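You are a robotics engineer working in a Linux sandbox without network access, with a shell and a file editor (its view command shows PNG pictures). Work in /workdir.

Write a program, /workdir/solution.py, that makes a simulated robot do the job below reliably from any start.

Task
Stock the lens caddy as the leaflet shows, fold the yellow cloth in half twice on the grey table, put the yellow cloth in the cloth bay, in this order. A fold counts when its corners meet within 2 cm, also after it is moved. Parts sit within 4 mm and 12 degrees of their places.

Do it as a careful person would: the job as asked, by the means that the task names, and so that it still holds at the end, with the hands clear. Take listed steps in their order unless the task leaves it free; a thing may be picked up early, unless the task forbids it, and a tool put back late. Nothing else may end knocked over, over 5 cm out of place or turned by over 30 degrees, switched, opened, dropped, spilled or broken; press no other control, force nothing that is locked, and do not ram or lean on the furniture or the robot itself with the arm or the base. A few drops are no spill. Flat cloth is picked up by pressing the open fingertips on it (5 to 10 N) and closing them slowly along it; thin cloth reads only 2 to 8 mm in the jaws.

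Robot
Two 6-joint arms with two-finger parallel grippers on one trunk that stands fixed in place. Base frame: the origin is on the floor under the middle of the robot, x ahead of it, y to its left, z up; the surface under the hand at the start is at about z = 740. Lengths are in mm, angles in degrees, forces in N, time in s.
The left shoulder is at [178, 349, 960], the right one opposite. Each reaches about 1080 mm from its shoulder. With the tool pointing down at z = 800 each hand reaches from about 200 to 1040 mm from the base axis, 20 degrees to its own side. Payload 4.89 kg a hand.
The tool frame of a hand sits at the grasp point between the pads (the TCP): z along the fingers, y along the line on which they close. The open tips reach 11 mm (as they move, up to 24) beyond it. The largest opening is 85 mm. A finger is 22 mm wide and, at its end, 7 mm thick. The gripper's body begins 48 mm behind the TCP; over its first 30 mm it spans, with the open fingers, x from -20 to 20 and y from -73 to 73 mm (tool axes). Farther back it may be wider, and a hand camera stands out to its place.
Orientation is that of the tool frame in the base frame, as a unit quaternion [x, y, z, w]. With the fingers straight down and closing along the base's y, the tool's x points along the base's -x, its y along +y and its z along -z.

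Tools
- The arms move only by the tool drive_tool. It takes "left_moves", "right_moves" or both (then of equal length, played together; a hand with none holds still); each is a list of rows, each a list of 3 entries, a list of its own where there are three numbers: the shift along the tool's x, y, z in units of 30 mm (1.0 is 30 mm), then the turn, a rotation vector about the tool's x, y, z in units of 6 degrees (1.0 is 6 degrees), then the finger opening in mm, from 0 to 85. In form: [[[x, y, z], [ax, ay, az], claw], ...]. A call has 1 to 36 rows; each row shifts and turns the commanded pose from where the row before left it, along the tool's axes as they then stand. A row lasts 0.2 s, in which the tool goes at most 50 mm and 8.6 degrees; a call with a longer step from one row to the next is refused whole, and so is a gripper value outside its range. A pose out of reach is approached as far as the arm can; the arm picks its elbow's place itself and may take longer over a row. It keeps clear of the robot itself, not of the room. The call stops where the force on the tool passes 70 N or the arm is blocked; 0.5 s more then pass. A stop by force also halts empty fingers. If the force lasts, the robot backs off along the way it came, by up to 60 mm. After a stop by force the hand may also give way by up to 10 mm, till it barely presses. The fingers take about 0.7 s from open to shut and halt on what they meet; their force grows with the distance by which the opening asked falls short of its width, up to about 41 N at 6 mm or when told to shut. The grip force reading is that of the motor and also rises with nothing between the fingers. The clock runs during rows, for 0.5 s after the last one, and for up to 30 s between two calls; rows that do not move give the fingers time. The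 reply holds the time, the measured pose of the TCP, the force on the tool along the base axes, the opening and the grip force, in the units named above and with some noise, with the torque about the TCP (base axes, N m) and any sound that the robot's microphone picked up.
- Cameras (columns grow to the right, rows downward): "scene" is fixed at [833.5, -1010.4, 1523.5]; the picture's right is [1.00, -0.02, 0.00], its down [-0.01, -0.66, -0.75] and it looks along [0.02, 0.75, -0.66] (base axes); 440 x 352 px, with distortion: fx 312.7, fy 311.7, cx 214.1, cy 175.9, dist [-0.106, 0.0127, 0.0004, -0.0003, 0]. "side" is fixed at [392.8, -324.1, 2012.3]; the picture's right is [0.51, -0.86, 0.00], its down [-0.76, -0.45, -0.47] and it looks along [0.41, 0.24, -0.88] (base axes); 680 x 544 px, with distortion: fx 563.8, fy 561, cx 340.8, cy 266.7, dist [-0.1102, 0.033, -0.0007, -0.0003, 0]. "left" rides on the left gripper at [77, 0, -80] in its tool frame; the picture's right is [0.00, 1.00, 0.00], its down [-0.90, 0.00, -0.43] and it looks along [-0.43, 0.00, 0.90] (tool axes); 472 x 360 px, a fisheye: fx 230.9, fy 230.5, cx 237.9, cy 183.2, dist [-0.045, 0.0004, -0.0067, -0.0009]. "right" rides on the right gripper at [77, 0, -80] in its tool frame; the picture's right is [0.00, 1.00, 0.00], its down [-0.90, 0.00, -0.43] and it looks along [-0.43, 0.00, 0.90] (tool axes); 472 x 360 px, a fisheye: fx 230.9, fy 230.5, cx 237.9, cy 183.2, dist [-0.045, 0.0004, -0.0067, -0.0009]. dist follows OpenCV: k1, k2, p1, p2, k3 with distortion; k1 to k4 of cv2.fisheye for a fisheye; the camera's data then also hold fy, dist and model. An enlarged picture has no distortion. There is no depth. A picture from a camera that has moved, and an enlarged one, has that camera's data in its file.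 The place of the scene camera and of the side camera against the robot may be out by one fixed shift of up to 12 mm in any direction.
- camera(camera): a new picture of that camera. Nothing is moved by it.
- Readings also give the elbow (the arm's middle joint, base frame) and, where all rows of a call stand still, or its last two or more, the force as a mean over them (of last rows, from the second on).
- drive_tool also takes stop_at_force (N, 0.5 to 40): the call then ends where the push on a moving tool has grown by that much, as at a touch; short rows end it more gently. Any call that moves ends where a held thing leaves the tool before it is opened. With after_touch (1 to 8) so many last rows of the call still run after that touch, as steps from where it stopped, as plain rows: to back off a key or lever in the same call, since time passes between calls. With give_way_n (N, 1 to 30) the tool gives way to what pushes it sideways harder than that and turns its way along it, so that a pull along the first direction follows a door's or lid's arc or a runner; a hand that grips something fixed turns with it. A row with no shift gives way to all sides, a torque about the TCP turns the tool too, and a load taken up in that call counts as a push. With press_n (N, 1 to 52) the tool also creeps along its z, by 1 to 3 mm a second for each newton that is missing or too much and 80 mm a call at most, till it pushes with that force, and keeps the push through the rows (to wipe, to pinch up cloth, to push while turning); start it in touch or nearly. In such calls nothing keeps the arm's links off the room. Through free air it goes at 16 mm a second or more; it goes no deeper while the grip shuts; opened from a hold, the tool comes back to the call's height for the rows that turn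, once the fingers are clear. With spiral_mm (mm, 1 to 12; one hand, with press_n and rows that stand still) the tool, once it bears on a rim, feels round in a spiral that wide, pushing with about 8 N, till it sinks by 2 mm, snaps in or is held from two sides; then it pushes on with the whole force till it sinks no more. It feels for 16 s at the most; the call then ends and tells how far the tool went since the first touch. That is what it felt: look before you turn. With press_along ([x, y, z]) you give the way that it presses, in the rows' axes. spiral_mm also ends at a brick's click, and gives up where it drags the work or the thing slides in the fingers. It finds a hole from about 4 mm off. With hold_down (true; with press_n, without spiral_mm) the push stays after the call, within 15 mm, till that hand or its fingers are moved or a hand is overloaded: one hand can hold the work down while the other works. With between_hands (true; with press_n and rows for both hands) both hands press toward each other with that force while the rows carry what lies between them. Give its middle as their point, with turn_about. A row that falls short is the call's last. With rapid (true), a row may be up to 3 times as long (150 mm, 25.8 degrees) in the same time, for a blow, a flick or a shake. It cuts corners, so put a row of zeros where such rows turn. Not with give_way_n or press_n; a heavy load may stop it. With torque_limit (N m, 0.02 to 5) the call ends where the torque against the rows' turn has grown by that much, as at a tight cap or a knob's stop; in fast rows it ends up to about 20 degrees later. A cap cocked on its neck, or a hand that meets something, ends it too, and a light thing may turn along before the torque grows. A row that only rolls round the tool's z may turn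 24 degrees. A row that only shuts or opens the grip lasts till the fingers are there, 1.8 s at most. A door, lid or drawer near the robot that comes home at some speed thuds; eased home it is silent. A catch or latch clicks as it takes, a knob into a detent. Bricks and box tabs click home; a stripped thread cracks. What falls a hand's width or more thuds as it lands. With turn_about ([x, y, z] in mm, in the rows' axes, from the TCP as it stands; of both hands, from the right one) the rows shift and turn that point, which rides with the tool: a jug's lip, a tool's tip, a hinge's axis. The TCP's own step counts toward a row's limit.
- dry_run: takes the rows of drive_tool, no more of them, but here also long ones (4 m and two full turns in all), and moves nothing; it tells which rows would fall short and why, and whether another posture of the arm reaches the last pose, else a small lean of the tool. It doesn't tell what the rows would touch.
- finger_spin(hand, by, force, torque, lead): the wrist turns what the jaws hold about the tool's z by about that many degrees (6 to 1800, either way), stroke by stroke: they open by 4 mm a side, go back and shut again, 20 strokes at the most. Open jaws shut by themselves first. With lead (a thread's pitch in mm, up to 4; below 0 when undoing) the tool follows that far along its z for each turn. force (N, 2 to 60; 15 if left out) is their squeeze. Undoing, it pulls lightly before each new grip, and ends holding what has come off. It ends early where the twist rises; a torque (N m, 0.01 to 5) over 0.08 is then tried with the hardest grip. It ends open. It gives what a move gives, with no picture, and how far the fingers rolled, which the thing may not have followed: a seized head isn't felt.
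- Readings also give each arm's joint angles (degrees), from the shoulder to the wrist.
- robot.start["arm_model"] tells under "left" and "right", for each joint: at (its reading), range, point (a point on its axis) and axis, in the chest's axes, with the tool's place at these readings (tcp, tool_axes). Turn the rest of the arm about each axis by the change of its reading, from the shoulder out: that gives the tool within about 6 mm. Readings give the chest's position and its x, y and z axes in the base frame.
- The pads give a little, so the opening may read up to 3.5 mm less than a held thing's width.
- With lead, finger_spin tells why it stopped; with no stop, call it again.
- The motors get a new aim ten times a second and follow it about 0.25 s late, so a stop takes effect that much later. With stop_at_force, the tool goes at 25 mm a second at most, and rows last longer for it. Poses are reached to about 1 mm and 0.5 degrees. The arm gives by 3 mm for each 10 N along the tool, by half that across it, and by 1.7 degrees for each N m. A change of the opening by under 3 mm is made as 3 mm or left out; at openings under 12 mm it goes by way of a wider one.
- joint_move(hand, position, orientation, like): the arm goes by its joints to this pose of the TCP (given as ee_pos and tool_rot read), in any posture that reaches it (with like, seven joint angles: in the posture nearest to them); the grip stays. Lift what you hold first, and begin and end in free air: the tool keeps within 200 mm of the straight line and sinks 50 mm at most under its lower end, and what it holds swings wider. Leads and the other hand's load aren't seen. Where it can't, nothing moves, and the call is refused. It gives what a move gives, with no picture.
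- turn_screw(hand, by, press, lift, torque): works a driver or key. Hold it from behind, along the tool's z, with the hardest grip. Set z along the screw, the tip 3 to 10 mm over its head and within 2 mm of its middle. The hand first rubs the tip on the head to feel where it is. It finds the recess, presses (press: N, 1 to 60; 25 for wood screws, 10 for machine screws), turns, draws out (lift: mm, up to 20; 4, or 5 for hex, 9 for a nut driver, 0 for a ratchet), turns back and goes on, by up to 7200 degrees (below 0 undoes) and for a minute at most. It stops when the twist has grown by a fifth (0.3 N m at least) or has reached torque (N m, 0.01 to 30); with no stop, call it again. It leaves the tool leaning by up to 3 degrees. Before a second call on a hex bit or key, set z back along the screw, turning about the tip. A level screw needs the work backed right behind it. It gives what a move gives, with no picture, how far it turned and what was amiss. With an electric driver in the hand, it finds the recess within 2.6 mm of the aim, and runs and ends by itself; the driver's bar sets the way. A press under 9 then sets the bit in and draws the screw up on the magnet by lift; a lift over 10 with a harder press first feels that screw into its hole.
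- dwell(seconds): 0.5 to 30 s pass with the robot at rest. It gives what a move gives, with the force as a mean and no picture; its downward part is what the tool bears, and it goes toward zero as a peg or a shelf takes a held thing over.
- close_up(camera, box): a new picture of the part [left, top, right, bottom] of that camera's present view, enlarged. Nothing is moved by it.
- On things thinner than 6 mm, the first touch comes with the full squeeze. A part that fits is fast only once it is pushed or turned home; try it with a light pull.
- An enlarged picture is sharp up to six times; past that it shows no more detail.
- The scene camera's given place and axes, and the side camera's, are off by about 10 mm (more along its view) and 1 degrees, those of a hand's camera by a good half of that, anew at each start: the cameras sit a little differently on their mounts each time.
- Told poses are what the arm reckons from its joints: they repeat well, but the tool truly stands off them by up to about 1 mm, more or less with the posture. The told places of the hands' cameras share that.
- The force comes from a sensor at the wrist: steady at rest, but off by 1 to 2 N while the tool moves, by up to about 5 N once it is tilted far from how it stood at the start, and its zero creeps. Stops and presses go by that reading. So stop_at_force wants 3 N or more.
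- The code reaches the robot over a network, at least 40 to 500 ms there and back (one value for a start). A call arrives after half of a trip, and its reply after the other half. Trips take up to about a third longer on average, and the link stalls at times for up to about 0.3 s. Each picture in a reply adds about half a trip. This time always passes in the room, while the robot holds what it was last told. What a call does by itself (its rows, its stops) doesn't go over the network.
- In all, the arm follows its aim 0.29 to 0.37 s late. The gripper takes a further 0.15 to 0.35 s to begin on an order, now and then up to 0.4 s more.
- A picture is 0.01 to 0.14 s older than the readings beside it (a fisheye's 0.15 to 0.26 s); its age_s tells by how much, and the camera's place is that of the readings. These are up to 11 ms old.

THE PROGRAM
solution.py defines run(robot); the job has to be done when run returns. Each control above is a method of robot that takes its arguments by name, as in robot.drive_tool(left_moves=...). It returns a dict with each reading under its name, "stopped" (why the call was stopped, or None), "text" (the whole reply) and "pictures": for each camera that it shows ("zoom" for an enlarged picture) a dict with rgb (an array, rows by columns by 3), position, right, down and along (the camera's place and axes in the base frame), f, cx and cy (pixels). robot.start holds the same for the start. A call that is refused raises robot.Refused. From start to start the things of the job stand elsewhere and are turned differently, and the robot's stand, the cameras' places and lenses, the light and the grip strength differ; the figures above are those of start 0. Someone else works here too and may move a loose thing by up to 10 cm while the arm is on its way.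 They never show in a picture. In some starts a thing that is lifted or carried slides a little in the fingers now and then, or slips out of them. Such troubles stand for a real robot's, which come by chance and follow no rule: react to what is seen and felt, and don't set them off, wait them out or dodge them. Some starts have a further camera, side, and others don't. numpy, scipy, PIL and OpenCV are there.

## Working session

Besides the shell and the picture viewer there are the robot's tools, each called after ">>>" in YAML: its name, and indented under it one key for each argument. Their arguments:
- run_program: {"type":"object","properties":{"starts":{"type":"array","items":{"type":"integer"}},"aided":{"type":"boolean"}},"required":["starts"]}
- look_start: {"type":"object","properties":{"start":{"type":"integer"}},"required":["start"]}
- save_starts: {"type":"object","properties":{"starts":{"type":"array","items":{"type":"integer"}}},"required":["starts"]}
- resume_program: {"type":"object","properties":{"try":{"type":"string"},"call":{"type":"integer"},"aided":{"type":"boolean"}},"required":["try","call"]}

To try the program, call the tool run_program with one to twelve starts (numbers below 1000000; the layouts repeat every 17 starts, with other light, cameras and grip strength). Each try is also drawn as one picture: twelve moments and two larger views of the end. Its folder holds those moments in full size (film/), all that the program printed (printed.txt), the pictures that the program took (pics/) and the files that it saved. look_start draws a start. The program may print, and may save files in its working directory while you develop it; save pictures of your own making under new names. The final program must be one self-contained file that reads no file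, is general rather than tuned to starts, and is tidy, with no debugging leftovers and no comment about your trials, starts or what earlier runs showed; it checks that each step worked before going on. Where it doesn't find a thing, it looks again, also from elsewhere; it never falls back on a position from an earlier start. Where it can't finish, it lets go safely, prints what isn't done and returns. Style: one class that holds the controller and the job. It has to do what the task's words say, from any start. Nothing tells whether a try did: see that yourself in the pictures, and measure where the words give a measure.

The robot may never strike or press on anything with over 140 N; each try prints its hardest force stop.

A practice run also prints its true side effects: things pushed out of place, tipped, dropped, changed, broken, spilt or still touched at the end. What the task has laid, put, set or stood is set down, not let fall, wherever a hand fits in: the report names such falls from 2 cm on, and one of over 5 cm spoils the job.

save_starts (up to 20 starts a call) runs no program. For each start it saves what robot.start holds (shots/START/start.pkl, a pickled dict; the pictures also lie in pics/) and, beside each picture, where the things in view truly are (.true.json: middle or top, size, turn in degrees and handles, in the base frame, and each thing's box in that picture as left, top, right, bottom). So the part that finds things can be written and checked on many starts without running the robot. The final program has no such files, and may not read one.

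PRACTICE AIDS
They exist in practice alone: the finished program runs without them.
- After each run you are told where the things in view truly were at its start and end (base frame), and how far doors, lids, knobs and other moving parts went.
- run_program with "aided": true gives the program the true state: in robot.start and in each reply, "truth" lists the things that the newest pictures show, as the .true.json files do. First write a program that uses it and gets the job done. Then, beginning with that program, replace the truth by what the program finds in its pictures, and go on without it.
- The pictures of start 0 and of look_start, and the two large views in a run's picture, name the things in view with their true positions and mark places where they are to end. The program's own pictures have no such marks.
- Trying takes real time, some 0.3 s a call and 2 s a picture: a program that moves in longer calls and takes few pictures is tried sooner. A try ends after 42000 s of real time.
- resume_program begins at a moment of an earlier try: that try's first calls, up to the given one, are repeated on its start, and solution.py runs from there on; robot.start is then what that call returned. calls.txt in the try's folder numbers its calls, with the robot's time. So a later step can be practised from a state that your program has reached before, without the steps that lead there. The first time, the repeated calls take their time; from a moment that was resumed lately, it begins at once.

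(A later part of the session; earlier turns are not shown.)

```bash
cd /workdir && tail -14 runs/041_start4/log.txt | cut -c1-260; cat ed.py; grep -n "corners\|hold \|pinched" runs/041_start4/log.txt | sed -n 4,12p | cut -c1-260
```

```text
 2038  448.1 c191  HOLD ['d', 'a'] True False ['N', 'F1']
 2038  448.1 c191  lay plan 57.20 (array([ 443., -174.,  745.]), np.float64(-179.99999999999997), np.float64(199.48336997093622))
 2123  458.9 c193  CL LAID N [[442, -275, 740], [437, -96, 741], [556, 9, 741], [459, -58, 760]] 768.00 0.44 sides [219.0,179.0,159.0,119.0] diag [306.0,48.0]
 2128  458.9 c194 n011 laidN_scene
 2155  462.6 c195  lay plan 78.02 (array([ 551., -402.,  745.]), np.float64(-89.99999999999997), np.float64(198.7485047562477))
 2218  471.5 c198  CL flung [[660, -352, 772], [468, -382, 741], [370, -288, 724], [430, -321, 788]] 788.00 0.37 sides [233.0,197.0,137.0,94.0] diag [301.0,86.0]
 2237  474.1 c199  CL LAID F1 [[663, -407, 744], [472, -409, 741], [373, -301, 713], [434, -387, 762]] 767.00 0.42 sides [231.0,191.0,149.0,116.0] diag [310.0,49.0]
 2241  474.1 c200 n012 laidF1_scene
 2241  474.1 c200  laid True 1.60 1.60
 2254  476.2 c201  stop stopped in row 1 (right hand): the force on the tool changed by as much as was asked; the commanded pose now l
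 2254  476.2 c201  CL touch [[663, -407, 744], [472, -409, 741], [373, -301, 713], [433, -388, 760]] 767.00 0.43 sides [231.0,191.0,149.0,116.0] diag [310.0,48.0]
 2287  482.6 c203  CL opened [[664, -401, 741], [472, -411, 740], [371, -299, 715], [429, -388, 758]] 767.00 0.43 sides [236.0,192.0,153.0,115.0] diag [311.0,52.0]
 2300  486.3 c205  OTHER IN THE WAY left [388.9,-400.3,846.2,89.4,-0.1,-0.1] [430.0,480.0,1080.0,0.0,0.0,0.0] [693.8,-412.6,845.3,89.7,32.2,0.1] False
 2300  486.3 c205  UNFINISHED the arms are in each other's way
import re
def sub(f,a,b):
    f='/workdir/src/'+f; s=open(f).read(); assert s.count(a)==1,(f,a,s.count(a)); open(f,'w').write(s.replace(a,b))
def cut(name):
    """remove a method from whichever file has it; returns (file, position)"""
    import glob
    for f in glob.glob('/workdir/src/[0-9]*.py'):
        s=open(f).read(); m=re.search(r'(    @staticmethod\n)?    def '+name+r'\(.*?\n\n(?=    (def |@|# -)|\Z)',s,re.S)
        if m: open(f,'w').write(s[:m.start()]+s[m.end():]); return f,m.start()
    raise KeyError(name)
def put(name,text):
    f,i=cut(name); s=open(f).read(); open(f,'w').write(s[:i]+text.strip('\n')+'\n\n'+s[i:])
9:  119   54.2 c24  hold 0.38 15.36 [543.0,-55.0]
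11:  209   70.3 c30  pinched right [554.7,-79.0,766.7,-82.5,-0.2,0.3] [-0.1,0.5,2.3] 2.90
20:  529  112.3 c46  corners ([502.0, -413.0], 123, 0.0, 0.0) ([531.0, -450.0], 68, 0.0, 1.0) ([580.0, -229.0], 102, 0.0, 0.0) ([533.0, -175.0], 94, 0.1, 0.0) ([487.0, -186.0], 106, 0.1, 1.0) ([462.0, -247.0], 120, 0.1, 0.8)
21:  529  112.3 c46  hold 0.97 69.31 [531.0,-450.0] [462.0,-247.0]
22:  529  112.3 c46  hold 0.94 67.48 [531.0,-450.0] [487.0,-186.0]
25:  591  132.6 c54  pinched left [481.8,-272.9,767.7,3.8,0.1,0.2] [1.4,-15.4,3.3] 6.40 right [520.9,-413.3,767.3,18.8,8.1,-0.2] [-4.9,14.5,2.6] 0.00
32:  710  160.2 c68  corners ([493.0, -358.0], 158, 0.0, 0.0) ([504.0, -415.0], 139, 0.0, 0.0) ([533.0, -457.0], 73, 0.2, 1.0) ([569.0, -413.0], 146, 0.0, 0.0) ([577.0, -224.0], 109, 0.0, 0.0) ([526.0, -173.0], 91, 0.0, 0.0) ([483.0, -187.0], 108, 0.1, 1.0) ([
33:  710  160.2 c68  hold 1.03 67.76 [533.0,-457.0] [483.0,-187.0]
36:  790  179.7 c76  pinched left [506.1,-222.6,767.2,10.4,-0.1,-0.1] [2.7,-15.7,2.8] 1.60 right [527.5,-420.2,765.6,10.6,-0.1,0.0] [-1.9,14.8,1.2] 0.00
```

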